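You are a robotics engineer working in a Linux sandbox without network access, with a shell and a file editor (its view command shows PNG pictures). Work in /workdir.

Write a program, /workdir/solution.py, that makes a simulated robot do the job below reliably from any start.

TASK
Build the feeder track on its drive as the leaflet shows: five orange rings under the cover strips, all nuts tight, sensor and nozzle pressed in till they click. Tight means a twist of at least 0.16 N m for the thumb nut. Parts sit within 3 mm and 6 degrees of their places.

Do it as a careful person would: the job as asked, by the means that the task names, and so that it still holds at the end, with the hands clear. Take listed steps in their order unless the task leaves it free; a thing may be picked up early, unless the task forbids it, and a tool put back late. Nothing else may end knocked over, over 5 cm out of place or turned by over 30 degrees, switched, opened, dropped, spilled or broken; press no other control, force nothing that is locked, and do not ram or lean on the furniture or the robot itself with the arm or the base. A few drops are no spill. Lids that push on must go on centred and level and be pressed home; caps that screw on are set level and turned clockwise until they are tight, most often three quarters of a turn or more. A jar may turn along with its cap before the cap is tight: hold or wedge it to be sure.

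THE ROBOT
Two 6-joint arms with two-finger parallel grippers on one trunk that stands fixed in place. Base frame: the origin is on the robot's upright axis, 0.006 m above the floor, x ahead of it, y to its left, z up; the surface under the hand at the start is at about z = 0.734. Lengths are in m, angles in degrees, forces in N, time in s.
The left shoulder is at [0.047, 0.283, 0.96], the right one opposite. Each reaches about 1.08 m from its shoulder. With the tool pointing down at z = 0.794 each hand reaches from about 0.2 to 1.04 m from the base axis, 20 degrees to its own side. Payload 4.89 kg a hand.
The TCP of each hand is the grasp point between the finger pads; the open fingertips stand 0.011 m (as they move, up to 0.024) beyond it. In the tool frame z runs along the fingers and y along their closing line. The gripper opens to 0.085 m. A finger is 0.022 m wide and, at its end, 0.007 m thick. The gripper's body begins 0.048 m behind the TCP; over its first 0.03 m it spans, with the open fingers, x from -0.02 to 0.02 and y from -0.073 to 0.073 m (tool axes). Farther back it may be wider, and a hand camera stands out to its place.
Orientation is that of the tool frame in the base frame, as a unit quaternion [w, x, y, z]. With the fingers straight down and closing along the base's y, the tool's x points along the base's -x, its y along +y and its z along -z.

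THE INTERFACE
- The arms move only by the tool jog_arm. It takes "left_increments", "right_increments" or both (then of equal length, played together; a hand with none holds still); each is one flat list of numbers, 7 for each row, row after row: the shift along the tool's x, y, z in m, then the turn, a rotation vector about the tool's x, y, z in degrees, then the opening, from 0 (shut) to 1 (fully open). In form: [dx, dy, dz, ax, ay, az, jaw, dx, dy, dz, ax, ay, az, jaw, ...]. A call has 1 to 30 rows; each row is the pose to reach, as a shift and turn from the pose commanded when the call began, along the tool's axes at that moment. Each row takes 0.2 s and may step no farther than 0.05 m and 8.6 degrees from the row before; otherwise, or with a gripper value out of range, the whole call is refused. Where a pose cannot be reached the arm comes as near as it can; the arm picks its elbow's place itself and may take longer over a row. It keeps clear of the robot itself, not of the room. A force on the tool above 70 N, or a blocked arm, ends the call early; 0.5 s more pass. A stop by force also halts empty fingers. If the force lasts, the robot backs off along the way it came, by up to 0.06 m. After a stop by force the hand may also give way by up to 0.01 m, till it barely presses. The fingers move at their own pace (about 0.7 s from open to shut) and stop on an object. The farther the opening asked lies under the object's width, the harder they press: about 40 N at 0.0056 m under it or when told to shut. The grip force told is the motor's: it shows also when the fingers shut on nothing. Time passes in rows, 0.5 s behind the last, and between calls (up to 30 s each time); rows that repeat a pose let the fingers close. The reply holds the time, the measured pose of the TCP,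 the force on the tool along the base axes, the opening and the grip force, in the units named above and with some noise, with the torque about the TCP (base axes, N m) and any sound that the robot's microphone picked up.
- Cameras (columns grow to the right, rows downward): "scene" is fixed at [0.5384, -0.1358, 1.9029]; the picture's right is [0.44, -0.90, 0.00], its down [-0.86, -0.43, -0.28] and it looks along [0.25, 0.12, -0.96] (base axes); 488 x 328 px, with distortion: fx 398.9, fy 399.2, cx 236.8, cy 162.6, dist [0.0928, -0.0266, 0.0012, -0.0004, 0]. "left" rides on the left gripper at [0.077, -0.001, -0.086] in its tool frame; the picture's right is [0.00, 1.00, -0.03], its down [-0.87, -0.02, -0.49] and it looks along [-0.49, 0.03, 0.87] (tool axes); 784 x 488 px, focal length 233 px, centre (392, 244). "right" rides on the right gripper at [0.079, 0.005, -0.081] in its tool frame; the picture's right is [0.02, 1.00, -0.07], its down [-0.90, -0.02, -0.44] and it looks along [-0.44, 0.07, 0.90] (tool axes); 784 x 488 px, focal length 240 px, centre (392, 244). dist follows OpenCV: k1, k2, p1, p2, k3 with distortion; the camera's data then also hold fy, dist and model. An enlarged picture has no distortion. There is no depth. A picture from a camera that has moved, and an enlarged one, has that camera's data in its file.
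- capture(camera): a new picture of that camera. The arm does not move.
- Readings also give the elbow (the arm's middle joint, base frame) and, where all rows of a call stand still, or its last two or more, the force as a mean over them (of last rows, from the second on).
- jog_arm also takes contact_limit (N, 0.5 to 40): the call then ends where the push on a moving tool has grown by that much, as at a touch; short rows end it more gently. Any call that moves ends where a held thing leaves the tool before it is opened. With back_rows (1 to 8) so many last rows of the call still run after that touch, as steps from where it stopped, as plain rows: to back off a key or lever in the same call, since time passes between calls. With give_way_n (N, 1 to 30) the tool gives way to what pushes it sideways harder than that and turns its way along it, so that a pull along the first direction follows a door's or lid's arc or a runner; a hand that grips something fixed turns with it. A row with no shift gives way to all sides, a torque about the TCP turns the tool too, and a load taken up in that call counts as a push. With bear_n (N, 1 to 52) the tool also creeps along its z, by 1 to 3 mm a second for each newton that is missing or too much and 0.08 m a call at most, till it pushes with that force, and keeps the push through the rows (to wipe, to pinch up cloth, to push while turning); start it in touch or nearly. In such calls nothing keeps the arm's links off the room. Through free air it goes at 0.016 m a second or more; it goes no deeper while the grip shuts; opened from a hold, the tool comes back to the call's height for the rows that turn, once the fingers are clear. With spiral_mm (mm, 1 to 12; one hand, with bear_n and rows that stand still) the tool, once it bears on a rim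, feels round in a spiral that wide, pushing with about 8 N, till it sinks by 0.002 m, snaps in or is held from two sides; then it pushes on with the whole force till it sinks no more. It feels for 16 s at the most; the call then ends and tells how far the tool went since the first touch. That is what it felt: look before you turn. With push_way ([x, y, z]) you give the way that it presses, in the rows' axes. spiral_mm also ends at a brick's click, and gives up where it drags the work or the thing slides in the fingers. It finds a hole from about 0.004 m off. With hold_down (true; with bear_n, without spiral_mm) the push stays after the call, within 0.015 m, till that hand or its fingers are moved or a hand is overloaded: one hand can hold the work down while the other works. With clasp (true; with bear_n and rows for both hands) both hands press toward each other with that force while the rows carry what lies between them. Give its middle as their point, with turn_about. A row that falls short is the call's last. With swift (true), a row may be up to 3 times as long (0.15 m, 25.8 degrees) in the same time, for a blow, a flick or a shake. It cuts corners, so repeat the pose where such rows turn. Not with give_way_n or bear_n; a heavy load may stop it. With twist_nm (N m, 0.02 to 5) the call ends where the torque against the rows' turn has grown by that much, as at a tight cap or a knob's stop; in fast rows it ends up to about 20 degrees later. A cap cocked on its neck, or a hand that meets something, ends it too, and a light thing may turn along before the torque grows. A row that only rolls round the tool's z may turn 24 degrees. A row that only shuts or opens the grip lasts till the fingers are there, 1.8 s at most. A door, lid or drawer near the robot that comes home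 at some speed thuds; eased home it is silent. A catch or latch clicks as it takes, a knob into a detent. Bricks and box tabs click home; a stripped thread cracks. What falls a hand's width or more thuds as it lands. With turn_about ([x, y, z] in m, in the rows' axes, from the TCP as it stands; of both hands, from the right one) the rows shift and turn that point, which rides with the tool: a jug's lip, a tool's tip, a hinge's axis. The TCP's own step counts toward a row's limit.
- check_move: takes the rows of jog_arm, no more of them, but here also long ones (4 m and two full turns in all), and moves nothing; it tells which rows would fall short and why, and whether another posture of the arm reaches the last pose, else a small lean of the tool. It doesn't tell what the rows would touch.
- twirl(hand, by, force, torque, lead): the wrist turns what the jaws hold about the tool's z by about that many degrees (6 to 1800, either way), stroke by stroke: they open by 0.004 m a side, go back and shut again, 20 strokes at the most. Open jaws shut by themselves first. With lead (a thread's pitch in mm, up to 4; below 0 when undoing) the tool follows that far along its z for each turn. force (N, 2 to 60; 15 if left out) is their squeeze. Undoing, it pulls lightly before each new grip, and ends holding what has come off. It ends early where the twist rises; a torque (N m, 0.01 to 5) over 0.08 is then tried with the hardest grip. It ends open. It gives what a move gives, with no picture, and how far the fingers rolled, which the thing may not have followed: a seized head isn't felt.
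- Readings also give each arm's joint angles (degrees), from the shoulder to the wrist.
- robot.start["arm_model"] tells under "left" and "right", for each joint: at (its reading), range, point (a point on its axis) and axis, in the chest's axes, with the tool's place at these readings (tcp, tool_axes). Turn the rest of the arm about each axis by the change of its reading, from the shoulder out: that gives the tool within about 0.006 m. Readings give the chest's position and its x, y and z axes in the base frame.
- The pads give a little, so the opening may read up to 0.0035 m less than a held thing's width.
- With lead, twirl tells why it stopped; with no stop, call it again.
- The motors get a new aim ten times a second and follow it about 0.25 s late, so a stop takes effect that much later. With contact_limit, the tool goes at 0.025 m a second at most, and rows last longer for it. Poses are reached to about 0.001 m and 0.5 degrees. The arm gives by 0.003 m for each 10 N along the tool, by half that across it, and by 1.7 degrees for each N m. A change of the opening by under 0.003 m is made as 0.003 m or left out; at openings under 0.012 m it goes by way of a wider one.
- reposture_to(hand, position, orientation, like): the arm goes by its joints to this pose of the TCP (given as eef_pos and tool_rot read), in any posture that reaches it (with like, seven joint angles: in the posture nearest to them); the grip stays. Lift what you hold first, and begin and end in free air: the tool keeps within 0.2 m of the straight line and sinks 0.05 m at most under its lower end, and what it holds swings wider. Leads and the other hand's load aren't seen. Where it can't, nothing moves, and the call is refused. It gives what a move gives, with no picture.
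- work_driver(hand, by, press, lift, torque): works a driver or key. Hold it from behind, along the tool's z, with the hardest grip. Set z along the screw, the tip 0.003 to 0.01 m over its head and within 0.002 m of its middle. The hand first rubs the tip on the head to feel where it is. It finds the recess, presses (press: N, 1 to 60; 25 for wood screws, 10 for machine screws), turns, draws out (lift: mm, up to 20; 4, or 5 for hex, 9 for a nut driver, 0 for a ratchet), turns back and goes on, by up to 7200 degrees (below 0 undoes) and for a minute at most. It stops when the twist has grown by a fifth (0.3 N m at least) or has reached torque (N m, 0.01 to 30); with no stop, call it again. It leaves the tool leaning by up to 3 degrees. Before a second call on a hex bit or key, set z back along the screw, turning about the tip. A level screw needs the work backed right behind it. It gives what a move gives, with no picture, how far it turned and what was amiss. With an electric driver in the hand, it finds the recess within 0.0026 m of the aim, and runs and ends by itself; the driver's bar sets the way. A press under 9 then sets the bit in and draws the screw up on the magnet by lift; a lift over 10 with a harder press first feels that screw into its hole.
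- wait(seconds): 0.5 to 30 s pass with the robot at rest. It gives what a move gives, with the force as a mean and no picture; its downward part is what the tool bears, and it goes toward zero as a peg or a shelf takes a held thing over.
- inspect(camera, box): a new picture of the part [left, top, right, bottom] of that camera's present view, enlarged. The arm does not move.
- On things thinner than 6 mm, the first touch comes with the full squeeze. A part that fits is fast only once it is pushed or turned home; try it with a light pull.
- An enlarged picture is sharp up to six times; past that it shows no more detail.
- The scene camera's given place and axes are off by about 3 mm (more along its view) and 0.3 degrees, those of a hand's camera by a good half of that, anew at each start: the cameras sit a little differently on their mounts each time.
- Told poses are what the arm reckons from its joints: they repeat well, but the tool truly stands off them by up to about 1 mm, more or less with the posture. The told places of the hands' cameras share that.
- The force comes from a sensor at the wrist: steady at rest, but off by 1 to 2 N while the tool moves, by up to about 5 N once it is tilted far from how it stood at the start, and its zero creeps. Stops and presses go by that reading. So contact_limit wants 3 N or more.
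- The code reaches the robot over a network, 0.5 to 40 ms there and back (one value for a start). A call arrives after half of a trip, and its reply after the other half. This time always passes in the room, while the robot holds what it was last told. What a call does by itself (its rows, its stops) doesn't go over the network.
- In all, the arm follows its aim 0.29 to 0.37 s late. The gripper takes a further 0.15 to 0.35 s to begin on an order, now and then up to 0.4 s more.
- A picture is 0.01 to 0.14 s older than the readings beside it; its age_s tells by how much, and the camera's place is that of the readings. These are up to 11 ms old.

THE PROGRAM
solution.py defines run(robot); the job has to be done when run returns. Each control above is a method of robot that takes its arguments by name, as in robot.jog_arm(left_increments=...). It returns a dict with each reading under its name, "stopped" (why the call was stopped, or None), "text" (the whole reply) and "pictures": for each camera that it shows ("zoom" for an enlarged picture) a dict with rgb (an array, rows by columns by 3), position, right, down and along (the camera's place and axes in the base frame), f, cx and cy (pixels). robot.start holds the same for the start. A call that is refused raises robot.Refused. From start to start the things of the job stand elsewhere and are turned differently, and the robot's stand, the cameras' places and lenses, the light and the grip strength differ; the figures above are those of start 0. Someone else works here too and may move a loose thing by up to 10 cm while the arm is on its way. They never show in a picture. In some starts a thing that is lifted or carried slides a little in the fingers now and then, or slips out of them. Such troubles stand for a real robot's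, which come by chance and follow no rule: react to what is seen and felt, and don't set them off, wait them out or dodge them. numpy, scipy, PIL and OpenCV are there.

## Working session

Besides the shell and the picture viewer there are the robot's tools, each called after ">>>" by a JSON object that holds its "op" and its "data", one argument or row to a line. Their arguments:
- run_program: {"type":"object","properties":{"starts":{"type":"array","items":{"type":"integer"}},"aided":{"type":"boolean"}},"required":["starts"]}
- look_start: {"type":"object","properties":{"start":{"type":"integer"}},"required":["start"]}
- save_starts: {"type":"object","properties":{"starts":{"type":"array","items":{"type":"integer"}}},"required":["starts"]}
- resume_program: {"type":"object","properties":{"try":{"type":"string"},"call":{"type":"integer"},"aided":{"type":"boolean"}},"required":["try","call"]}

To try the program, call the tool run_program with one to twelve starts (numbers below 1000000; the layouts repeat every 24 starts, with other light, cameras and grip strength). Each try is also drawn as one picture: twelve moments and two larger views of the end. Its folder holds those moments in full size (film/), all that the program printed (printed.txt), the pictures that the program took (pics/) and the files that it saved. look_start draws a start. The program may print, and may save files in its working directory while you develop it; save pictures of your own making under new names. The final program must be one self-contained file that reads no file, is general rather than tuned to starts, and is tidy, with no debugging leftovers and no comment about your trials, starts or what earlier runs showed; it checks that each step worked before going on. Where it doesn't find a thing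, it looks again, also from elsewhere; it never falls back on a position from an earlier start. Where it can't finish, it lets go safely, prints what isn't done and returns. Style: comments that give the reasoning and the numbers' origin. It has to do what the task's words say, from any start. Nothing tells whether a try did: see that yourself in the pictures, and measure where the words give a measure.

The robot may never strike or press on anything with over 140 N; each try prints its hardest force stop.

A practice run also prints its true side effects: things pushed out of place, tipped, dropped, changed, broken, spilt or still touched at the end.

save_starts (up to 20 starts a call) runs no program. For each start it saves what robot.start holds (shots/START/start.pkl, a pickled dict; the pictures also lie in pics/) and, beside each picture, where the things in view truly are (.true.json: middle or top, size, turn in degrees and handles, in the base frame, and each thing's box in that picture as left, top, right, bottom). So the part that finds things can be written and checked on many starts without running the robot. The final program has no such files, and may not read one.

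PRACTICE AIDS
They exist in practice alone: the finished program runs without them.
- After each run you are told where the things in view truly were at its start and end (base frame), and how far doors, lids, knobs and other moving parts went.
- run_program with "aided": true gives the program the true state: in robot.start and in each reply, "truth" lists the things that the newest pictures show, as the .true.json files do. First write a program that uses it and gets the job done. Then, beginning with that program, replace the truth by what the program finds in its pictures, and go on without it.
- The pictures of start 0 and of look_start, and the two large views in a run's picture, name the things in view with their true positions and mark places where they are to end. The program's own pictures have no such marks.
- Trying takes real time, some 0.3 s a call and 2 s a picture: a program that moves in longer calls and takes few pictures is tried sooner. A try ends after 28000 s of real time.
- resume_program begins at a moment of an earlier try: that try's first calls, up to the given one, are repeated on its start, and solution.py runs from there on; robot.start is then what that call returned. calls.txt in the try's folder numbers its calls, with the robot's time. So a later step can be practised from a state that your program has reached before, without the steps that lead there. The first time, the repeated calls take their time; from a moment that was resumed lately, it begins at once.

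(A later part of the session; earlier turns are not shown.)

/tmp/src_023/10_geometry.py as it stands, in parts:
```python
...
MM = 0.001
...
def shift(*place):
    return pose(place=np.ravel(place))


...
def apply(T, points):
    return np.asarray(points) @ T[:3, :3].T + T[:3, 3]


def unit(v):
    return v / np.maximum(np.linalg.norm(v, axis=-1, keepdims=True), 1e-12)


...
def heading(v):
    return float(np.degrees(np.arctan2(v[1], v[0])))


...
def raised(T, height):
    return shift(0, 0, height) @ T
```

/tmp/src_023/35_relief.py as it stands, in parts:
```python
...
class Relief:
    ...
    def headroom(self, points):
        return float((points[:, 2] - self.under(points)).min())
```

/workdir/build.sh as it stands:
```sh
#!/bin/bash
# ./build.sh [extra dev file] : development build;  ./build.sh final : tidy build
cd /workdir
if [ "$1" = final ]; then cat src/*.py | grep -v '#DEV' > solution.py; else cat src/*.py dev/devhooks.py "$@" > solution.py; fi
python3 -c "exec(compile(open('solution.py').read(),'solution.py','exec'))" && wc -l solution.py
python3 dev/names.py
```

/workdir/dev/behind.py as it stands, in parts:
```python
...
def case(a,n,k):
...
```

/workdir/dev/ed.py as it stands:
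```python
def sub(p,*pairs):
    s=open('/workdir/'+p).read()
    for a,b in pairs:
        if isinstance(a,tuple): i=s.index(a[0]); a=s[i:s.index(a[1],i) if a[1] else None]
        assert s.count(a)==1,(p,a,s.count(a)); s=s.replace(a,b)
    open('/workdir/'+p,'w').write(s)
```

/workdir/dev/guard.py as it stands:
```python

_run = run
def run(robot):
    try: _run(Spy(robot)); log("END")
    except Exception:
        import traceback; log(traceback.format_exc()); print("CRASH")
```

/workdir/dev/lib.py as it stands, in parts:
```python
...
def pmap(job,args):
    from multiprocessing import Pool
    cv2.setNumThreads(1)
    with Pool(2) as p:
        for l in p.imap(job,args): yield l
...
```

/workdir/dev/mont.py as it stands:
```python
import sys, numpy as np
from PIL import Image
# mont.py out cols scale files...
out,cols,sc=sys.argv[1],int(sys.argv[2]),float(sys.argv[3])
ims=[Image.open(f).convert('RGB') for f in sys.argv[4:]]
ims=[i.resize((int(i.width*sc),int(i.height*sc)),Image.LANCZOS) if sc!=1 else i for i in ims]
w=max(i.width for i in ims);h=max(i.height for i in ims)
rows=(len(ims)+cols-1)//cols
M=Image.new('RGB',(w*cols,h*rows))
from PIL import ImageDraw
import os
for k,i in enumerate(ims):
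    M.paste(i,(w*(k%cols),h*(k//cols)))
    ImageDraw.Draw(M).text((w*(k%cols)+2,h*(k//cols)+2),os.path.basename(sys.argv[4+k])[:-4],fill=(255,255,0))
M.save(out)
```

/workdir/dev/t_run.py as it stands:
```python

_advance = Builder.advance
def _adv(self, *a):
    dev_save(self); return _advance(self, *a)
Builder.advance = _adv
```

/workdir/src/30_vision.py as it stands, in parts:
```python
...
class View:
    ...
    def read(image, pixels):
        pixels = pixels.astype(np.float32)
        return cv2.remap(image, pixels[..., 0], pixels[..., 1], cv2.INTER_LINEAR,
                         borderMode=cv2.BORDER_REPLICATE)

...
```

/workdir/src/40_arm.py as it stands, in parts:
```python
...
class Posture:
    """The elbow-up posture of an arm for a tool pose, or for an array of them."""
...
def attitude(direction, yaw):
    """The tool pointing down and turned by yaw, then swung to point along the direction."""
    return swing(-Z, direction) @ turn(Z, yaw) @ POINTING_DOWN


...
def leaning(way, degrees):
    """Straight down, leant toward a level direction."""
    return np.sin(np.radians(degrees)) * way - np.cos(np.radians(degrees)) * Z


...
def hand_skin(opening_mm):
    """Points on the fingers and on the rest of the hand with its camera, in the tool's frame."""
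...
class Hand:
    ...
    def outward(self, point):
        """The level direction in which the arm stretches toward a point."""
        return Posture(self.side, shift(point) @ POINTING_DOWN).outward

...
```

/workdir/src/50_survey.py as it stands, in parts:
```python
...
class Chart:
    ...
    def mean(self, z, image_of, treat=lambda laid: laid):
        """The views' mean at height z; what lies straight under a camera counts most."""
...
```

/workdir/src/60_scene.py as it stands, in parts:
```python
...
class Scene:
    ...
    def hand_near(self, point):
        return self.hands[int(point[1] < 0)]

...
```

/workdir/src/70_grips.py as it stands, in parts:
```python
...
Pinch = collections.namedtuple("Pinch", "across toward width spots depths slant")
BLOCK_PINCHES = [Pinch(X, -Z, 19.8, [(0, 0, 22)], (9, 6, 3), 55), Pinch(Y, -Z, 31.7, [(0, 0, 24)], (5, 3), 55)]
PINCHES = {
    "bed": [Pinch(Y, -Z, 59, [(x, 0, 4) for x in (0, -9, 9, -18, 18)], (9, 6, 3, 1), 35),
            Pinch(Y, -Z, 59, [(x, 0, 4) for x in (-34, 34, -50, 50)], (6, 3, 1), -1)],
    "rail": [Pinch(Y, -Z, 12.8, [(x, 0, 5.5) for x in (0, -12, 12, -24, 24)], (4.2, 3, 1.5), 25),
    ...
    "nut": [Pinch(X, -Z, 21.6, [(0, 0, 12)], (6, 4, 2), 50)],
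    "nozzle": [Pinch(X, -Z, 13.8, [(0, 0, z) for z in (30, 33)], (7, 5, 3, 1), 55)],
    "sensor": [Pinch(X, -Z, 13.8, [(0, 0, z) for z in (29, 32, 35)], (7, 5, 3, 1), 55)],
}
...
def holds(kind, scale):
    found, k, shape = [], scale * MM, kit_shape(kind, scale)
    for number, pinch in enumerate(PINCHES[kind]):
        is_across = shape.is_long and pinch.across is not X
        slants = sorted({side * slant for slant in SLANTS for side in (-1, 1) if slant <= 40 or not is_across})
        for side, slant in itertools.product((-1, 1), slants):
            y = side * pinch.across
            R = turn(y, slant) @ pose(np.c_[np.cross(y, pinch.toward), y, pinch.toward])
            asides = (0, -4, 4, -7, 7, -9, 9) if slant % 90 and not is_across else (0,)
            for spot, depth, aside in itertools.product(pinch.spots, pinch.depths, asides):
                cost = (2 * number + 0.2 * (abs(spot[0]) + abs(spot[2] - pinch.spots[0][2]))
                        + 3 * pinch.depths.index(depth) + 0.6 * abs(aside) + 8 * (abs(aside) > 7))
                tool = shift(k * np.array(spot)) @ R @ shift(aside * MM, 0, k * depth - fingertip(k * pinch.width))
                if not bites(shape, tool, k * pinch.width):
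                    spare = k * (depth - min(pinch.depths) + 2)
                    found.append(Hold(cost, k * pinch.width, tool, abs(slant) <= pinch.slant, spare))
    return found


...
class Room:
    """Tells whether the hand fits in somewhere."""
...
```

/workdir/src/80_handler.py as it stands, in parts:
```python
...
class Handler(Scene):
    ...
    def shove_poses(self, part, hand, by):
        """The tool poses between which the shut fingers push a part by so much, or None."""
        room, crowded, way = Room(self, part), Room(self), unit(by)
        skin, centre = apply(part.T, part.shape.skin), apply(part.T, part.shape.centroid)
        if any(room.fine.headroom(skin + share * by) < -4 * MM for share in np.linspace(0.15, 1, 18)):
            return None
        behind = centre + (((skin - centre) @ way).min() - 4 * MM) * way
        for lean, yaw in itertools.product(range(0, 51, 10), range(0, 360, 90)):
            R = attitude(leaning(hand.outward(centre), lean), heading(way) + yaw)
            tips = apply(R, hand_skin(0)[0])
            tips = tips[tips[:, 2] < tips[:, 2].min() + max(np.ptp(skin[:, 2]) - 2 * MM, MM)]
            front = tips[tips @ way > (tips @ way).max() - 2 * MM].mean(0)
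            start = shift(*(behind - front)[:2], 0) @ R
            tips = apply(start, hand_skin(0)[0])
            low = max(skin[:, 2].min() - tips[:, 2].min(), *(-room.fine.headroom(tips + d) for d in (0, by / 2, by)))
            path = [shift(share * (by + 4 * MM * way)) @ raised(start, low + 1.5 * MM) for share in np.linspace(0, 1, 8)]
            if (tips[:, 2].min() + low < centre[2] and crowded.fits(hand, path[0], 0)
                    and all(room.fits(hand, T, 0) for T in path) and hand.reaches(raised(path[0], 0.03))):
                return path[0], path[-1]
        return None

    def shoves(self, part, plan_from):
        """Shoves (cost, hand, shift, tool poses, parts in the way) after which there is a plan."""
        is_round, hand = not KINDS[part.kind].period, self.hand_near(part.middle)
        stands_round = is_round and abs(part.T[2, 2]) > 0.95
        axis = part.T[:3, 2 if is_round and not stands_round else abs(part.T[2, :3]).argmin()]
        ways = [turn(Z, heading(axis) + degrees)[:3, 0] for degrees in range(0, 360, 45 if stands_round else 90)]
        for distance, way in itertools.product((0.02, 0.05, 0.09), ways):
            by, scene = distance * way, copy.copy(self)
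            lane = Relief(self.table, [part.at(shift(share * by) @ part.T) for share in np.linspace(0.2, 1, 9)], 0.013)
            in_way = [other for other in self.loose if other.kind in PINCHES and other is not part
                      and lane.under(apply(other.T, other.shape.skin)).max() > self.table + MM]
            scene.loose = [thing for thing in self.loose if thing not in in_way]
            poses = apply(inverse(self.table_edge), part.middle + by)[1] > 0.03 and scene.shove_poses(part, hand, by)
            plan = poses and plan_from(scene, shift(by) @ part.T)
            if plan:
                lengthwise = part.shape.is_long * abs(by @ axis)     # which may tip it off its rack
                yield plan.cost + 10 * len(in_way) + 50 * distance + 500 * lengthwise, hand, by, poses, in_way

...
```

```bash
cd /workdir && cat > /tmp/e.py <<'EOF'
exec(open('/workdir/dev/ed.py').read())
sub('src/70_grips.py',
("BLOCK_PINCHES = [Pinch(X, -Z, 19.8, [(0, 0, 22)], (9, 6, 3), 55), Pinch(Y, -Z, 31.7, [(0, 0, 24)], (5, 3), 55)]\n",
'''BLOCK_PINCHES = [Pinch(X, -Z, 19.8, [(0, 0, 22)], (9, 6, 3), 55),
                 Pinch(Y, -Z, 31.7, [(0, 0, 24)], (5, 3), 55),
                 *(Pinch(Z, toward, 29.7, [(0, 0, 15.15)], (5, 2), -1) for toward in (X, Y))]
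'''),
('''for z in (30, 33)], (7, 5, 3, 1), 55)],''','''for z in (30, 33)], (7, 5, 3, 1), 55),
               Pinch(Z, Y, 38.3, [(0, 0, 19.55)], (4, 2), -1)],'''),
('''for z in (29, 32, 35)], (7, 5, 3, 1), 55)],''','''for z in (29, 32, 35)], (7, 5, 3, 1), 55),
               Pinch(Z, Y, 42.4, [(0, 0, 21.5)], (4, 2), -1)],'''),
("        is_across = shape.is_long and pinch.across is not X\n","        is_across = pinch.across is Z or (shape.is_long and pinch.across is Y)\n"))
EOF
python3 /tmp/e.py; time python3 dev/behind.py 2 9 16;  python3 dev/plans.py $(seq 24 35) runs/035_start58/state_0510.pkl > /tmp/after.txt; python3 - <<'EOF'
for a,b in zip(open('/tmp/before.txt'),open('/tmp/after.txt')):
    A,B=a.split(),b.split(); print(A[0],[x for x in A if x not in B],[x for x in B if x not in A])
EOF
tail -1 /tmp/after.txt
```

```text
9 23 / 24 shoves 0 max s 11 FAIL [((31, 9, 0), 'air X39 [-54.  78.]', '')]
16 20 / 24 shoves 0 max s 7 FAIL [((24, 16, 1), 'nozzle X93 [24. 62.]', ''), ((26, 16, 0), 'nozzle X93 [37. 88.]', ''), ((29, 16, 1), 'nozzle X93 [-47.  66.]', ''), ((35, 16, 1), 'nozzle X93 [-41.  85.]', '')]
24: ['17s'] ['21s']
25: ['14s'] ['17s']
26: ['14s'] ['16s']
27: ['22s'] ['23s']
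28: ['16s'] ['17s']
29: [] []
30: ['45s'] ['46s']
31: ['19s'] ['20s']
32: ['27s'] ['29s']
33: [] []
34: [] []
35: ['19s'] ['20s']
runs/035_start58/state_0510.pkl: air:l9/9>r50/40>l str:l2/0 str:l2/0 nut:l6/6 nut:l nut:l nut:l6/6 noz:r53/40 sen:r54/40 20s
real	1m45.507s
user	3m19.977s
sys	0m2.137s
```

```bash
cd /workdir && cat > /tmp/e.py <<'EOF'
exec(open('/workdir/dev/ed.py').read())
sub('src/80_handler.py',
('''        for distance, way in itertools.product((0.02, 0.05, 0.09), ways):
            by, scene = distance * way, copy.copy(self)
''','''        shifts = [distance * way for distance in (0.02, 0.05, 0.09) for way in ways]
        if not part.shape.is_long:      # close behind the drive, the hand has room only along it
            shifts += [side * distance * self.drive.T[:3, 0] for distance in (0.06, 0.11, 0.16) for side in (-1, 1)]
        for by in shifts:
            scene = copy.copy(self)
'''),
("itertools.product(range(0, 51, 10), range(0, 360, 90))","itertools.product((0, 3, -4, 6, -8, 10, -14, 15, 20, 30, 40, 50), range(0, 360, 90))"))
EOF
python3 /tmp/e.py; cat > /tmp/t.py <<'EOF'
import sys; sys.argv[1:]=['0']
exec(open('/workdir/dev/behind.py').read())
for r in pmap(job,[(31,9,0),(24,16,1),(26,16,0),(29,16,1),(35,16,1)]): print(r)
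EOF
python3 /tmp/t.py
```

```text
(False, (31, 9, 0), 'air X39 [-54.  78.]', '', 5)
(False, (24, 16, 1), 'nozzle X93 [24. 62.]', '', 4)
(False, (26, 16, 0), 'nozzle X93 [37. 88.]', '', 1)
(False, (29, 16, 1), 'nozzle X93 [-47.  66.]', '', 1)
(False, (35, 16, 1), 'nozzle X93 [-41.  85.]', '', 4)
```

```bash
cd /workdir && cat > /tmp/t.py <<'EOF'
import sys; sys.argv[1:]=['0']
exec(open('/workdir/dev/behind.py').read())
for arg in [(31,9,0),(24,16,1),(26,16,0),(29,16,1),(35,16,1)]:
    self,part,seat,lift,name=case(*arg); print(arg,name,np.round(part.middle,3))
    hand=self.hand_near(part.middle)
    for side in (-1,1):
        by=side*0.11*self.drive.T[:3,0]
        room, crowded, way = Room(self, part), Room(self), unit(by)
        skin, centre = apply(part.T, part.shape.skin), apply(part.T, part.shape.centroid)
        lane=min(room.fine.headroom(skin + share * by) for share in np.linspace(0.15, 1, 18))
        behind = centre + (((skin - centre) @ way).min() - 4 * MM) * way; o=[]
        for lean, yaw in itertools.product((0,-8,10), (90,270)):
            R = attitude(leaning(hand.outward(centre), lean), heading(way) + yaw)
            tips = apply(R, hand_skin(0)[0])
            tips = tips[tips[:, 2] < tips[:, 2].min() + max(np.ptp(skin[:, 2]) - 2 * MM, MM)]
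            front = tips[tips @ way > (tips @ way).max() - 2 * MM].mean(0)
            start = shift(*(behind - front)[:2], 0) @ R
            tips = apply(start, hand_skin(0)[0])
            low = max(skin[:, 2].min() - tips[:, 2].min(), *(-room.fine.headroom(tips + d) for d in (0, by / 2, by)))
            path = [shift(share * (by + 4 * MM * way)) @ raised(start, low + 1.5 * MM) for share in np.linspace(0, 1, 8)]
            o.append(f'{lean}: h{(tips[:,2].min()+low-self.table)/MM:.0f} st{max(Posture(hand.side,T).stretch for T in path):.3f} b{min(room.coarse.headroom(apply(T,hand_skin(0)[1])) for T in path)/MM:.0f}')
        print('  ',side,'lane',round(lane/MM),' | '.join(o))
EOF
python3 /tmp/t.py
```

```text
(31, 9, 0) air X39 [-54.  78.] [ 0.918 -0.007  0.754]
   -1 lane 0 0: h0 st0.877 b24 | 0: h0 st0.877 b-8 | -8: h0 st0.913 b-14 | -8: h0 st0.913 b-0 | 10: h0 st0.836 b-8 | 10: h0 st0.836 b-24
   1 lane 0 0: h0 st0.861 b-8 | 0: h0 st0.861 b24 | -8: h0 st0.897 b-0 | -8: h0 st0.897 b-14 | 10: h0 st0.819 b-24 | 10: h0 st0.819 b-10
(24, 16, 1) nozzle X93 [24. 62.] [ 0.892 -0.     0.743]
   -1 lane 0 0: h0 st0.862 b-19 | 0: h0 st0.862 b-19 | -8: h0 st0.897 b-14 | -8: h0 st0.897 b-14 | 10: h0 st0.819 b-64 | 10: h0 st0.819 b-64
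   1 lane 0 0: h0 st0.841 b-19 | 0: h0 st0.841 b-19 | -8: h0 st0.878 b-14 | -8: h0 st0.878 b-14 | 10: h0 st0.799 b-64 | 10: h0 st0.799 b-64
(26, 16, 0) nozzle X93 [37. 88.] [ 0.93  -0.046  0.743]
   -1 lane 0 0: h0 st0.865 b2 | 0: h0 st0.865 b-27 | -8: h0 st0.902 b-36 | -8: h0 st0.902 b-19 | 10: h0 st0.823 b-40 | 10: h0 st0.823 b-47
   1 lane 0 0: h0 st0.848 b-27 | 0: h0 st0.848 b2 | -8: h0 st0.885 b-19 | -8: h0 st0.885 b-36 | 10: h0 st0.805 b-47 | 10: h0 st0.805 b-40
(29, 16, 1) nozzle X93 [-47.  66.] [0.892 0.092 0.758]
   -1 lane 0 0: h0 st0.797 b-20 | 0: h0 st0.797 b-20 | -8: h0 st0.834 b40 | -8: h0 st0.834 b-6 | 10: h0 st0.755 b-44 | 10: h0 st0.755 b-44
   1 lane 0 0: h0 st0.816 b-20 | 0: h0 st0.816 b-20 | -8: h0 st0.851 b-6 | -8: h0 st0.851 b40 | 10: h0 st0.773 b-44 | 10: h0 st0.773 b-44
(35, 16, 1) nozzle X93 [-41.  85.] [ 0.932 -0.011  0.754]
   -1 lane 0 0: h0 st0.896 b43 | 0: h0 st0.896 b-18 | -8: h0 st0.932 b42 | -8: h0 st0.932 b-10 | 10: h0 st0.853 b-31 | 10: h0 st0.853 b-36
   1 lane 0 0: h0 st0.874 b-18 | 0: h0 st0.874 b44 | -8: h0 st0.910 b-10 | -8: h0 st0.910 b42 | 10: h0 st0.831 b-36 | 10: h0 st0.831 b-31
```

```bash
cd /workdir && cat > /tmp/e.py <<'EOF'
exec(open('/workdir/dev/ed.py').read())
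sub('src/80_handler.py',
("        for lean, yaw in itertools.product((0, 3, -4, 6, -8, 10, -14, 15, 20, 30, 40, 50), range(0, 360, 90)):\n",
'''        outward = hand.outward(centre)
        for toward, lean, yaw in itertools.product((outward, way * np.sign(way @ outward)), range(0, 66, 5), range(0, 360, 90)):
'''),
("attitude(leaning(hand.outward(centre), lean), heading(way) + yaw)","attitude(leaning(toward, lean), heading(way) + yaw)"))
EOF
python3 /tmp/e.py; cat > /tmp/t.py <<'EOF'
import sys; sys.argv[1:]=['0']
exec(open('/workdir/dev/behind.py').read())
for r in pmap(job,[(31,9,0),(24,16,1),(26,16,0),(29,16,1),(35,16,1)]): print(r)
EOF
python3 /tmp/t.py
```

```text
(False, (31, 9, 0), 'air X39 [-54.  78.]', '', 6)
(False, (24, 16, 1), 'nozzle X93 [24. 62.]', '', 5)
(False, (26, 16, 0), 'nozzle X93 [37. 88.]', '', 2)
(False, (29, 16, 1), 'nozzle X93 [-47.  66.]', '', 2)multiprocessing.pool.RemoteTraceback: 
"""
Traceback (most recent call last):
  File "<string>", line 23, in job
  File "<string>", line 13, in chain
  File "/workdir/src/80_handler.py", line 193, in shoves
    yield plan.cost + 10 * len(in_way) + 50 * distance + 500 * lengthwise, hand, by, poses, in_way
                                              ^^^^^^^^
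NameError: name 'distance' is not defined. Did you mean: 'isinstance'?
"""

The above exception was the direct cause of the following exception:

Traceback (most recent call last):
  File "/tmp/t.py", line 3, in <module>
    for r in pmap(job,[(31,9,0),(24,16,1),(26,16,0),(29,16,1),(35,16,1)]): print(r)
             ~~~~^^^^^^^^^^^^^^^^^^^^^^^^^^^^^^^^^^^^^^^^^^^^^^^^^^^^^^^^
  File "<string>", line 55, in pmap
NameError: name 'distance' is not defined
```

```bash
cd /workdir && sed -i 's/50 \* distance + 500/50 * np.linalg.norm(by) + 500/; s/for distance in (0.06, 0.11, 0.16)/for distance in (0.07, 0.14, 0.21)/' src/80_handler.py && python3 /tmp/t.py && ./build.sh dev/t_run.py dev/guard.py
```

```text
(False, (31, 9, 0), 'air X39 [-54.  78.]', '', 6)
(False, (24, 16, 1), 'nozzle X93 [24. 62.]', '', 4)
(False, (26, 16, 0), 'nozzle X93 [37. 88.]', '', 2)
(False, (29, 16, 1), 'nozzle X93 [-47.  66.]', '', 2)
(True, (35, 16, 1), 'nozzle X93 [-41.  85.]', 'S70>l20/17>r53/40', 11)
2359 solution.py
```

>>> {"op": "run_program", "data": {
  "starts": [12,13,14,15,16,17,18,19]
}}

```text
start 12: the program ran to its end; ended at 1717 s after 817 calls; force stops 0; side effects: none; picture: runs/036_start12/film.png
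truly, at the start (base frame, m): track bed middle [0.934, 0.032, 0.763], turned 71.0 degrees; guide rail middle [0.857, 0.065, 0.764], turned 86.0 degrees; cover strip middle [0.616, -0.174, 0.755], turned 80.0 degrees; guide rail middle [0.815, 0.073, 0.764], turned 81.0 degrees; cover strip middle [0.702, -0.215, 0.755], turned -143.0 degrees; stop block middle [0.855, -0.677, 0.761], turned -45.0 degrees; air block middle [0.954, -0.315, 0.761], turned 40.0 degrees; trial ring middle [0.752, -0.395, 0.764], turned -138.0 degrees; trial ring middle [0.738, -0.437, 0.764], turned 83.0 degrees; trial ring middle [0.733, -0.488, 0.764], turned 128.0 degrees; trial ring middle [0.733, -0.548, 0.764], turned -57.0 degrees; trial ring middle [0.726, -0.608, 0.764], turned -164.0 degrees; queue sensor middle [0.718, -0.719, 0.754], turned 72.0 degrees; blast nozzle middle [0.814, -0.42, 0.754], turned 163.0 degrees; thumb nut middle [0.587, -0.475, 0.754], turned 81.0 degrees; thumb nut middle [0.683, -0.418, 0.754], turned -136.0 degrees
truly, at the end (base frame, m): track bed middle [0.831, -0.217, 0.828], turned -97.0 degrees; guide rail middle [0.854, -0.219, 0.836], turned -97.0 degrees; cover strip middle [0.852, -0.22, 0.85], turned 83.0 degrees; guide rail middle [0.808, -0.214, 0.836], turned 83.0 degrees; cover strip middle [0.81, -0.214, 0.85], turned -97.0 degrees; stop block middle [0.819, -0.31, 0.839], turned 83.0 degrees; air block middle [0.843, -0.123, 0.839], turned 83.0 degrees; trial ring middle [0.823, -0.283, 0.835], turned -142.0 degrees; trial ring middle [0.827, -0.251, 0.835], turned 80.0 degrees; trial ring middle [0.831, -0.217, 0.835], turned 118.0 degrees; trial ring middle [0.835, -0.184, 0.835], turned -59.0 degrees; trial ring middle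 [0.84, -0.152, 0.835], turned -168.0 degrees; queue sensor middle [0.819, -0.31, 0.862], turned 21.0 degrees; blast nozzle middle [0.843, -0.123, 0.86], turned 13.0 degrees; thumb nut middle [0.801, -0.263, 0.852], turned -152.0 degrees; thumb nut middle [0.861, -0.17, 0.852], turned -18.0 degrees
cover strip 1: the fingers did not get hold of the part
cover strip 2: the part was not where it had been
The feeder track is built.

start 13: the program ran to its end; ended at 1760 s after 833 calls; force stops 0; side effects: none; picture: runs/036_start13/film.png
truly, at the start (base frame, m): track bed middle [0.897, 0.508, 0.761], turned 79.0 degrees; guide rail middle [0.818, 0.508, 0.762], turned 90.0 degrees; cover strip middle [0.703, 0.485, 0.766], turned 113.0 degrees; guide rail middle [0.757, 0.515, 0.762], turned 96.0 degrees; cover strip middle [0.623, 0.459, 0.757], turned -40.0 degrees; stop block middle [0.706, 0.193, 0.759], turned -112.0 degrees; air block middle [1.094, -0.174, 0.759], turned 125.0 degrees; trial ring middle [0.864, 0.029, 0.76], turned -72.0 degrees; trial ring middle [0.879, -0.017, 0.76], turned 178.0 degrees; trial ring middle [0.893, -0.063, 0.76], turned 108.0 degrees; trial ring middle [0.908, -0.109, 0.76], turned 108.0 degrees; trial ring middle [0.925, -0.165, 0.76], turned 103.0 degrees; queue sensor middle [0.945, 0.008, 0.752], turned 110.0 degrees; blast nozzle middle [0.79, -0.217, 0.752], turned 30.0 degrees; thumb nut middle [0.793, 0.12, 0.752], turned 3.0 degrees; thumb nut middle [0.798, 0.008, 0.752], turned -116.0 degrees
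truly, at the end (base frame, m): track bed middle [0.87, 0.219, 0.829], turned -79.0 degrees; guide rail middle [0.894, 0.225, 0.838], turned -79.0 degrees; cover strip middle [0.892, 0.224, 0.852], turned 101.0 degrees; guide rail middle [0.846, 0.215, 0.838], turned -79.0 degrees; cover strip middle [0.849, 0.216, 0.852], turned -79.0 degrees; stop block middle [0.889, 0.123, 0.841], turned -79.0 degrees; air block middle [0.851, 0.316, 0.841], turned -79.0 degrees; trial ring middle [0.883, 0.15, 0.837], turned -61.0 degrees; trial ring middle [0.876, 0.185, 0.837], turned 131.0 degrees; trial ring middle [0.87, 0.22, 0.837], turned 64.0 degrees; trial ring middle [0.863, 0.254, 0.837], turned -173.0 degrees; trial ring middle [0.856, 0.288, 0.837], turned -179.0 degrees; queue sensor middle [0.889, 0.123, 0.864], turned 51.0 degrees; blast nozzle middle [0.851, 0.316, 0.862], turned 131.0 degrees; thumb nut middle [0.904, 0.173, 0.855], turned -48.0 degrees; thumb nut middle [0.884, 0.276, 0.855], turned 72.0 degrees
The feeder track is built.

start 14: the program ran to its end; ended at 1472 s after 726 calls; force stops 0; side effects: none; picture: runs/036_start14/film.png
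truly, at the start (base frame, m): track bed middle [0.924, 0.063, 0.765], turned 98.0 degrees; guide rail middle [0.835, 0.115, 0.765], turned 86.0 degrees; cover strip middle [0.93, -0.08, 0.754], turned -7.0 degrees; guide rail middle [0.778, 0.098, 0.765], turned -96.0 degrees; cover strip middle [0.687, -0.142, 0.759], turned -8.0 degrees; stop block middle [0.904, -0.543, 0.76], turned 110.0 degrees; air block middle [0.678, -0.355, 0.76], turned 59.0 degrees; trial ring middle [0.774, -0.373, 0.763], turned -124.0 degrees; trial ring middle [0.755, -0.42, 0.763], turned 49.0 degrees; trial ring middle [0.735, -0.464, 0.763], turned 70.0 degrees; trial ring middle [0.721, -0.51, 0.763], turned 48.0 degrees; trial ring middle [0.704, -0.559, 0.763], turned 53.0 degrees; queue sensor middle [0.675, -0.278, 0.754], turned -132.0 degrees; blast nozzle middle [0.816, -0.316, 0.761], turned 172.0 degrees; thumb nut middle [0.695, -0.688, 0.754], turned -179.0 degrees; thumb nut middle [0.652, -0.453, 0.754], turned -69.0 degrees
truly, at the end (base frame, m): track bed middle [0.798, -0.207, 0.827], turned 80.0 degrees; guide rail middle [0.775, -0.203, 0.835], turned 80.0 degrees; cover strip middle [0.778, -0.203, 0.848], turned -100.0 degrees; guide rail middle [0.821, -0.211, 0.835], turned -100.0 degrees; cover strip middle [0.819, -0.21, 0.848], turned 80.0 degrees; stop block middle [0.782, -0.299, 0.838], turned 79.0 degrees; air block middle [0.815, -0.116, 0.838], turned -100.0 degrees; trial ring middle [0.786, -0.272, 0.834], turned -138.0 degrees; trial ring middle [0.792, -0.239, 0.834], turned 45.0 degrees; trial ring middle [0.799, -0.207, 0.834], turned 58.0 degrees; trial ring middle [0.805, -0.175, 0.834], turned 44.0 degrees; trial ring middle [0.81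, -0.142, 0.834], turned 44.0 degrees; queue sensor middle [0.675, -0.278, 0.754], turned -132.0 degrees; blast nozzle middle [0.816, -0.316, 0.761], turned 172.0 degrees; thumb nut middle [0.785, -0.154, 0.851], turned -27.0 degrees; thumb nut middle [0.83, -0.163, 0.851], turned -153.0 degrees
nozzle: no hand can get at the part
nozzle: no hand can get at the part
nozzle: no hand can get at the part
nozzle: no hand can get at the part
nozzle: no hand can get at the part
nozzle: no hand can get at the part
nozzle: no hand can get at the part
nozzle: no hand can get at the part
Given up, as too many tries have failed. Not done: nozzle, sensor

start 15: the program ran to its end; ended at 1842 s after 868 calls; force stops 0; side effects: none; picture: runs/036_start15/film.png
truly, at the start (base frame, m): track bed middle [0.92, 0.349, 0.754], turned 101.0 degrees; guide rail middle [0.847, 0.311, 0.755], turned 93.0 degrees; cover strip middle [0.604, 0.285, 0.745], turned 75.0 degrees; guide rail middle [0.785, 0.304, 0.755], turned 103.0 degrees; cover strip middle [0.641, 0.061, 0.745], turned -104.0 degrees; stop block middle [0.715, 0.021, 0.752], turned -111.0 degrees; air block middle [0.673, -0.243, 0.752], turned 98.0 degrees; trial ring middle [0.833, -0.234, 0.753], turned -94.0 degrees; trial ring middle [0.83, -0.282, 0.753], turned -94.0 degrees; trial ring middle [0.827, -0.331, 0.753], turned -94.0 degrees; trial ring middle [0.824, -0.379, 0.753], turned -88.0 degrees; trial ring middle [0.813, -0.424, 0.753], turned -126.0 degrees; queue sensor middle [0.956, -0.093, 0.744], turned -117.0 degrees; blast nozzle middle [1.004, -0.388, 0.744], turned 91.0 degrees; thumb nut middle [0.949, 0.017, 0.745], turned -165.0 degrees; thumb nut middle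 [0.698, -0.027, 0.745], turned 85.0 degrees
truly, at the end (base frame, m): track bed middle [0.825, 0.015, 0.824], turned -86.0 degrees; guide rail middle [0.849, 0.017, 0.833], turned -86.0 degrees; cover strip middle [0.802, 0.015, 0.847], turned -86.0 degrees; guide rail middle [0.799, 0.014, 0.833], turned -86.0 degrees; cover strip middle [0.847, 0.018, 0.847], turned 94.0 degrees; stop block middle [0.832, -0.085, 0.836], turned -86.0 degrees; air block middle [0.817, 0.116, 0.836], turned -86.0 degrees; trial ring middle [0.83, -0.056, 0.832], turned -85.0 degrees; trial ring middle [0.826, -0.021, 0.832], turned 176.0 degrees; trial ring middle [0.823, 0.014, 0.832], turned -84.0 degrees; trial ring middle [0.821, 0.051, 0.832], turned -87.0 degrees; trial ring middle [0.819, 0.087, 0.832], turned -85.0 degrees; queue sensor middle [0.832, -0.085, 0.86], turned 34.0 degrees; blast nozzle middle [0.817, 0.116, 0.858], turned -16.0 degrees; thumb nut middle [0.853, -0.036, 0.85], turned 53.0 degrees; thumb nut middle [0.845, 0.071, 0.85], turned -120.0 degrees
thumb nut 1: a part slipped out of the fingers
The feeder track is built.

start 16: the program ran to its end; ended at 1084 s after 567 calls; force stops 0; side effects: none; picture: runs/036_start16/film.png
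truly, at the start (base frame, m): track bed middle [0.989, -0.156, 0.758], turned 56.0 degrees; guide rail middle [0.943, -0.129, 0.759], turned 55.0 degrees; cover strip middle [0.749, -0.141, 0.754], turned -1.0 degrees; guide rail middle [0.904, -0.109, 0.759], turned 58.0 degrees; cover strip middle [0.645, -0.373, 0.75], turned 65.0 degrees; stop block middle [0.874, -0.472, 0.756], turned -147.0 degrees; air block middle [0.788, -0.703, 0.756], turned -34.0 degrees; trial ring middle [0.591, -0.565, 0.759], turned 66.0 degrees; trial ring middle [0.574, -0.608, 0.759], turned 47.0 degrees; trial ring middle [0.548, -0.657, 0.759], turned 66.0 degrees; trial ring middle [0.535, -0.701, 0.759], turned 72.0 degrees; trial ring middle [0.508, -0.744, 0.759], turned -117.0 degrees; queue sensor middle [0.805, -0.507, 0.749], turned -131.0 degrees; blast nozzle middle [0.578, -0.812, 0.749], turned 61.0 degrees; thumb nut middle [0.496, -0.647, 0.75], turned -50.0 degrees; thumb nut middle [0.687, -0.844, 0.75], turned -119.0 degrees
truly, at the end (base frame, m): track bed middle [0.989, -0.156, 0.758], turned 56.0 degrees; guide rail middle [0.943, -0.129, 0.759], turned 55.0 degrees; cover strip middle [0.749, -0.141, 0.754], turned -1.0 degrees; guide rail middle [0.904, -0.109, 0.759], turned 58.0 degrees; cover strip middle [0.645, -0.373, 0.75], turned 65.0 degrees; stop block middle [0.874, -0.472, 0.756], turned -147.0 degrees; air block middle [0.788, -0.703, 0.756], turned -34.0 degrees; trial ring middle [0.591, -0.565, 0.759], turned 66.0 degrees; trial ring middle [0.574, -0.608, 0.759], turned 47.0 degrees; trial ring middle [0.548, -0.657, 0.759], turned 66.0 degrees; trial ring middle [0.535, -0.701, 0.759], turned 72.0 degrees; trial ring middle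 [0.508, -0.744, 0.759], turned -117.0 degrees; queue sensor middle [0.805, -0.507, 0.749], turned -131.0 degrees; blast nozzle middle [0.578, -0.812, 0.749], turned 61.0 degrees; thumb nut middle [0.496, -0.647, 0.75], turned -50.0 degrees; thumb nut middle [0.687, -0.844, 0.75], turned -119.0 degrees
bed: the part was not where it had been
bed: the part was not where it had been
bed: the part was not where it had been
bed: the part was not where it had been
bed: the part is nowhere to be seen
bed: the part was not where it had been
bed: the part was not where it had been
bed: the part was not where it had been
Given up, as too many tries have failed. Not done: bed, rail 1, rail 2, stop block, ring 1, ring 2, ring 3, ring 4, ring 5, air block, cover strip 1, cover strip 2, thumb nut 1, thumb nut 2, thumb nut 3, thumb nut 4, nozzle, sensor

start 17: the program ran to its end; ended at 1816 s after 923 calls; force stops 0; side effects: none; picture: runs/036_start17/film.png
truly, at the start (base frame, m): track bed middle [1.013, 0.055, 0.766], turned 120.0 degrees; guide rail middle [0.925, 0.049, 0.767], turned 106.0 degrees; cover strip middle [0.806, -0.095, 0.765], turned -54.0 degrees; guide rail middle [0.87, 0.04, 0.767], turned -66.0 degrees; cover strip middle [0.752, 0.075, 0.764], turned 56.0 degrees; stop block middle [1.029, -0.201, 0.764], turned 1.0 degrees; air block middle [0.961, -0.469, 0.764], turned 155.0 degrees; trial ring middle [0.735, -0.435, 0.766], turned 71.0 degrees; trial ring middle [0.733, -0.485, 0.766], turned -71.0 degrees; trial ring middle [0.723, -0.535, 0.766], turned -104.0 degrees; trial ring middle [0.706, -0.589, 0.766], turned 84.0 degrees; trial ring middle [0.7, -0.639, 0.766], turned -112.0 degrees; queue sensor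 middle [0.597, -0.637, 0.757], turned 151.0 degrees; blast nozzle middle [0.933, -0.699, 0.757], turned 72.0 degrees; thumb nut middle [0.664, -0.27, 0.758], turned -128.0 degrees; thumb nut middle [0.705, -0.361, 0.758], turned 87.0 degrees
truly, at the end (base frame, m): track bed middle [0.843, -0.274, 0.83], turned -104.0 degrees; guide rail middle [0.821, -0.269, 0.838], turned -104.0 degrees; cover strip middle [0.862, -0.28, 0.851], turned 76.0 degrees; guide rail middle [0.865, -0.28, 0.838], turned -104.0 degrees; cover strip middle [0.822, -0.271, 0.851], turned -104.0 degrees; stop block middle [0.821, -0.364, 0.841], turned -104.0 degrees; air block middle [0.865, -0.185, 0.841], turned -104.0 degrees; trial ring middle [0.827, -0.338, 0.837], turned 57.0 degrees; trial ring middle [0.835, -0.307, 0.837], turned -86.0 degrees; trial ring middle [0.843, -0.275, 0.837], turned -116.0 degrees; trial ring middle [0.85, -0.243, 0.837], turned 73.0 degrees; trial ring middle [0.858, -0.212, 0.837], turned 113.0 degrees; queue sensor middle [0.821, -0.364, 0.863], turned 17.0 degrees; blast nozzle middle [0.865, -0.185, 0.861], turned 16.0 degrees; thumb nut middle [0.876, -0.233, 0.854], turned 111.0 degrees; thumb nut middle [0.853, -0.328, 0.854], turned -26.0 degrees
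cover strip 1: something is in the hand's way
cover strip 2: a part slipped out of the fingers
cover strip 2: the fingers did not get hold of the part
The feeder track is built.

start 18: the program ran to its end; ended at 2218 s after 973 calls; force stops 0; side effects: none; picture: runs/036_start18/film.png
truly, at the start (base frame, m): track bed middle [0.93, 0.325, 0.761], turned 78.0 degrees; guide rail middle [0.85, 0.298, 0.762], turned 81.0 degrees; cover strip middle [0.736, 0.342, 0.766], turned 111.0 degrees; guide rail middle [0.797, 0.305, 0.762], turned 84.0 degrees; cover strip middle [0.731, 0.158, 0.756], turned 80.0 degrees; stop block middle [0.739, -0.308, 0.759], turned -127.0 degrees; air block middle [0.86, -0.435, 0.759], turned -28.0 degrees; trial ring middle [0.8, -0.151, 0.761], turned 75.0 degrees; trial ring middle [0.811, -0.2, 0.761], turned -77.0 degrees; trial ring middle [0.814, -0.261, 0.761], turned 79.0 degrees; trial ring middle [0.827, -0.314, 0.761], turned -101.0 degrees; trial ring middle [0.831, -0.362, 0.761], turned 100.0 degrees; queue sensor middle [0.931, 0.107, 0.752], turned 118.0 degrees; blast nozzle middle [1.015, 0.0, 0.752], turned -131.0 degrees; thumb nut middle [0.769, -0.014, 0.752], turned -131.0 degrees; thumb nut middle [0.745, 0.034, 0.752], turned 168.0 degrees
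truly, at the end (base frame, m): track bed middle [0.838, 0.045, 0.823], turned -81.0 degrees; guide rail middle [0.86, 0.048, 0.831], turned 99.0 degrees; cover strip middle [0.819, 0.042, 0.844], turned -81.0 degrees; guide rail middle [0.816, 0.041, 0.831], turned 99.0 degrees; cover strip middle [0.858, 0.048, 0.844], turned 99.0 degrees; stop block middle [0.852, -0.044, 0.833], turned -81.0 degrees; air block middle [0.824, 0.133, 0.833], turned 99.0 degrees; trial ring middle [0.849, -0.019, 0.83], turned 86.0 degrees; trial ring middle [0.843, 0.013, 0.83], turned -69.0 degrees; trial ring middle [0.838, 0.045, 0.83], turned 91.0 degrees; trial ring middle [0.833, 0.077, 0.83], turned 118.0 degrees; trial ring middle [0.828, 0.108, 0.83], turned 106.0 degrees; queue sensor middle [0.852, -0.044, 0.855], turned 39.0 degrees; blast nozzle middle [0.824, 0.133, 0.853], turned 10.0 degrees; thumb nut middle [0.868, 0.001, 0.846], turned 123.0 degrees; thumb nut middle [0.853, 0.095, 0.846], turned 149.0 degrees
thumb nut 3: a part slipped out of the fingers
thumb nut 3: the part has been moved
thumb nut 4: the part was not where it had been
thumb nut 4: a part slipped out of the fingers
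The feeder track is built.

start 19: the program ran to its end; ended at 1504 s after 694 calls; force stops 0; side effects: none; picture: runs/036_start19/film.png
truly, at the start (base frame, m): track bed middle [0.962, 0.33, 0.764], turned 82.0 degrees; guide rail middle [0.876, 0.285, 0.765], turned 87.0 degrees; cover strip middle [0.797, 0.187, 0.766], turned -93.0 degrees; guide rail middle [0.827, 0.298, 0.765], turned 97.0 degrees; cover strip middle [0.649, 0.336, 0.755], turned -100.0 degrees; stop block middle [0.791, 0.069, 0.761], turned 169.0 degrees; air block middle [0.63, -0.229, 0.761], turned -2.0 degrees; trial ring middle [0.852, -0.183, 0.763], turned 96.0 degrees; trial ring middle [0.854, -0.24, 0.763], turned 91.0 degrees; trial ring middle [0.855, -0.288, 0.763], turned -19.0 degrees; trial ring middle [0.855, -0.335, 0.763], turned 161.0 degrees; trial ring middle [0.855, -0.395, 0.763], turned 93.0 degrees; queue sensor middle [0.86, -0.48, 0.754], turned 170.0 degrees; blast nozzle middle [0.74, -0.259, 0.753], turned 80.0 degrees; thumb nut middle [0.989, -0.023, 0.754], turned -164.0 degrees; thumb nut middle [0.75, -0.197, 0.754], turned 114.0 degrees
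truly, at the end (base frame, m): track bed middle [0.846, 0.001, 0.829], turned -90.0 degrees; guide rail middle [0.87, 0.001, 0.838], turned -90.0 degrees; cover strip middle [0.868, 0.001, 0.852], turned 90.0 degrees; guide rail middle [0.822, 0.001, 0.838], turned -90.0 degrees; cover strip middle [0.824, 0.001, 0.852], turned -90.0 degrees; stop block middle [0.847, -0.095, 0.84], turned -90.0 degrees; air block middle [0.846, 0.097, 0.84], turned 90.0 degrees; trial ring middle [0.846, -0.068, 0.837], turned 93.0 degrees; trial ring middle [0.846, -0.033, 0.837], turned 90.0 degrees; trial ring middle [0.845, 0.001, 0.837], turned -18.0 degrees; trial ring middle [0.845, 0.034, 0.837], turned 163.0 degrees; trial ring middle [0.845, 0.068, 0.837], turned 61.0 degrees; queue sensor middle [0.86, -0.48, 0.754], turned 170.0 degrees; blast nozzle middle [0.74, -0.259, 0.753], turned 80.0 degrees; thumb nut middle [0.87, -0.05, 0.854], turned -141.0 degrees; thumb nut middle [0.823, -0.05, 0.854], turned -9.0 degrees
thumb nut 1: no hand can get at the part
thumb nut 4: no hand can get at the part
thumb nut 4: no hand can get at the part
thumb nut 4: no hand can get at the part
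thumb nut 4: no hand can get at the part
thumb nut 4: no hand can get at the part
thumb nut 4: no hand can get at the part
thumb nut 4: no hand can get at the part
thumb nut 4: no hand can get at the part
Given up, as too many tries have failed. Not done: thumb nut 4, nozzle, sensor
```

```bash
cd /workdir; dev/lg 036_start14 680 700 | cut -c1-160 | tail -6; echo; dev/lg 036_start19 0 700 | grep -B2 "no hand" | cut -c1-160 | head -12; echo; dev/lg 036_start16 0 160 | cut -c1-160; ls runs/036_start14/*nozzle* | head -1; ls runs/036_start19/*exam_nut* | tail -1; python3 dev/mont.py /tmp/a.png 1 0.8 $(ls runs/036_start14/*nozzle* | head -1) $(ls runs/036_start19/*exam_nut* | tail -1)
```

```text
693  examine nozzle [0.7813] [-0. 0. 0.1] tilt 93.5
693  TROUBLE no hand can get at the part
694  === step 16 nozzle
698  examine nozzle [0.7818] [-0. 0.3 -0. ] tilt 93.4
698  TROUBLE no hand can get at the part
699  === step 16 nozzle

429  === step 12 thumb nut 1
433  examine nut [0.8402] [-0.7 1.4 2.8] tilt 0.7
433  TROUBLE no hand can get at the part
--
652  === step 15 thumb nut 4
656  examine nut [0.8442] [-0.1 -0.8 0.9] tilt 1.5
656  TROUBLE no hand can get at the part
657  === step 15 thumb nut 4
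661  examine nut [0.8202] [0. 0.1 -0.3] tilt 1.0
661  TROUBLE no hand can get at the part
662  === step 15 thumb nut 4
666  examine nut [0.8576] [0. -0.2 0. ] tilt 1.6

17  drive 0.89 1.0889 [0.7434 -0.419 0.7698]
38  ARRIVAL [0.0023, 0.2568]
46  ARRIVAL [0.0027, 0.5251]
48  leaflet -0.242 0.214
48  found bed [0.37]
48  found rail [0.4, 0.24]
48  found holder [0.52]
48  found strip [0.62, 0.53]
48  found big rack [0.4]
48  found ring rack [0.57]
48  found stop [0.26]
48  found air [0.36]
48  found ring [0.52, 0.47, 0.41, 0.26, 0.2]
48  found nut [0.66, 0.56, 0.48, 0.35]
48  found nozzle [0.76]
48  found sensor [0.58]
57  labels 0.0
57  drive 1.0731 [743.35 -419.33 769.83][-0. -0. -121.42] 0.6861
57  === step 0 bed
65  found bed [0.25]
65  found bed [0.29]
65  found bed [0.34]
98  ARRIVAL [0.0026, 0.1621]
99  ARRIVAL [0.0021, 0.2807]
102  found bed [0.47]
102  found bed [0.3]
102  found bed [0.38]
102  look_for bed 0.4732 [0.9835 -0.1495 0.7083] from [0.7434 -0.4193 0.6861]
107  examine bed [0.2004, 0.1534, 0.3141] [-6.4 -0.1 21. ] tilt 50.5
115  found bed [0.34]
115  found bed [0.6]
115  found bed [0.62]
153  found bed [0.46]
153  found bed [0.58]
153  found bed [0.65]
153  look_for bed 0.6529 [0.7602 -0.3852 0.8034] from [0.9835 -0.1495 0.6861]
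153  TROUBLE the part was not where it had been
154  === step 0 bed
159  examine bed [0.2255, 0.2507, 0.2648] [6.3 6.7 -9.5] tilt 15.7
runs/036_start14/d0688_exam_nozzle.jpg
runs/036_start19/d0691_exam_nut.jpg
```

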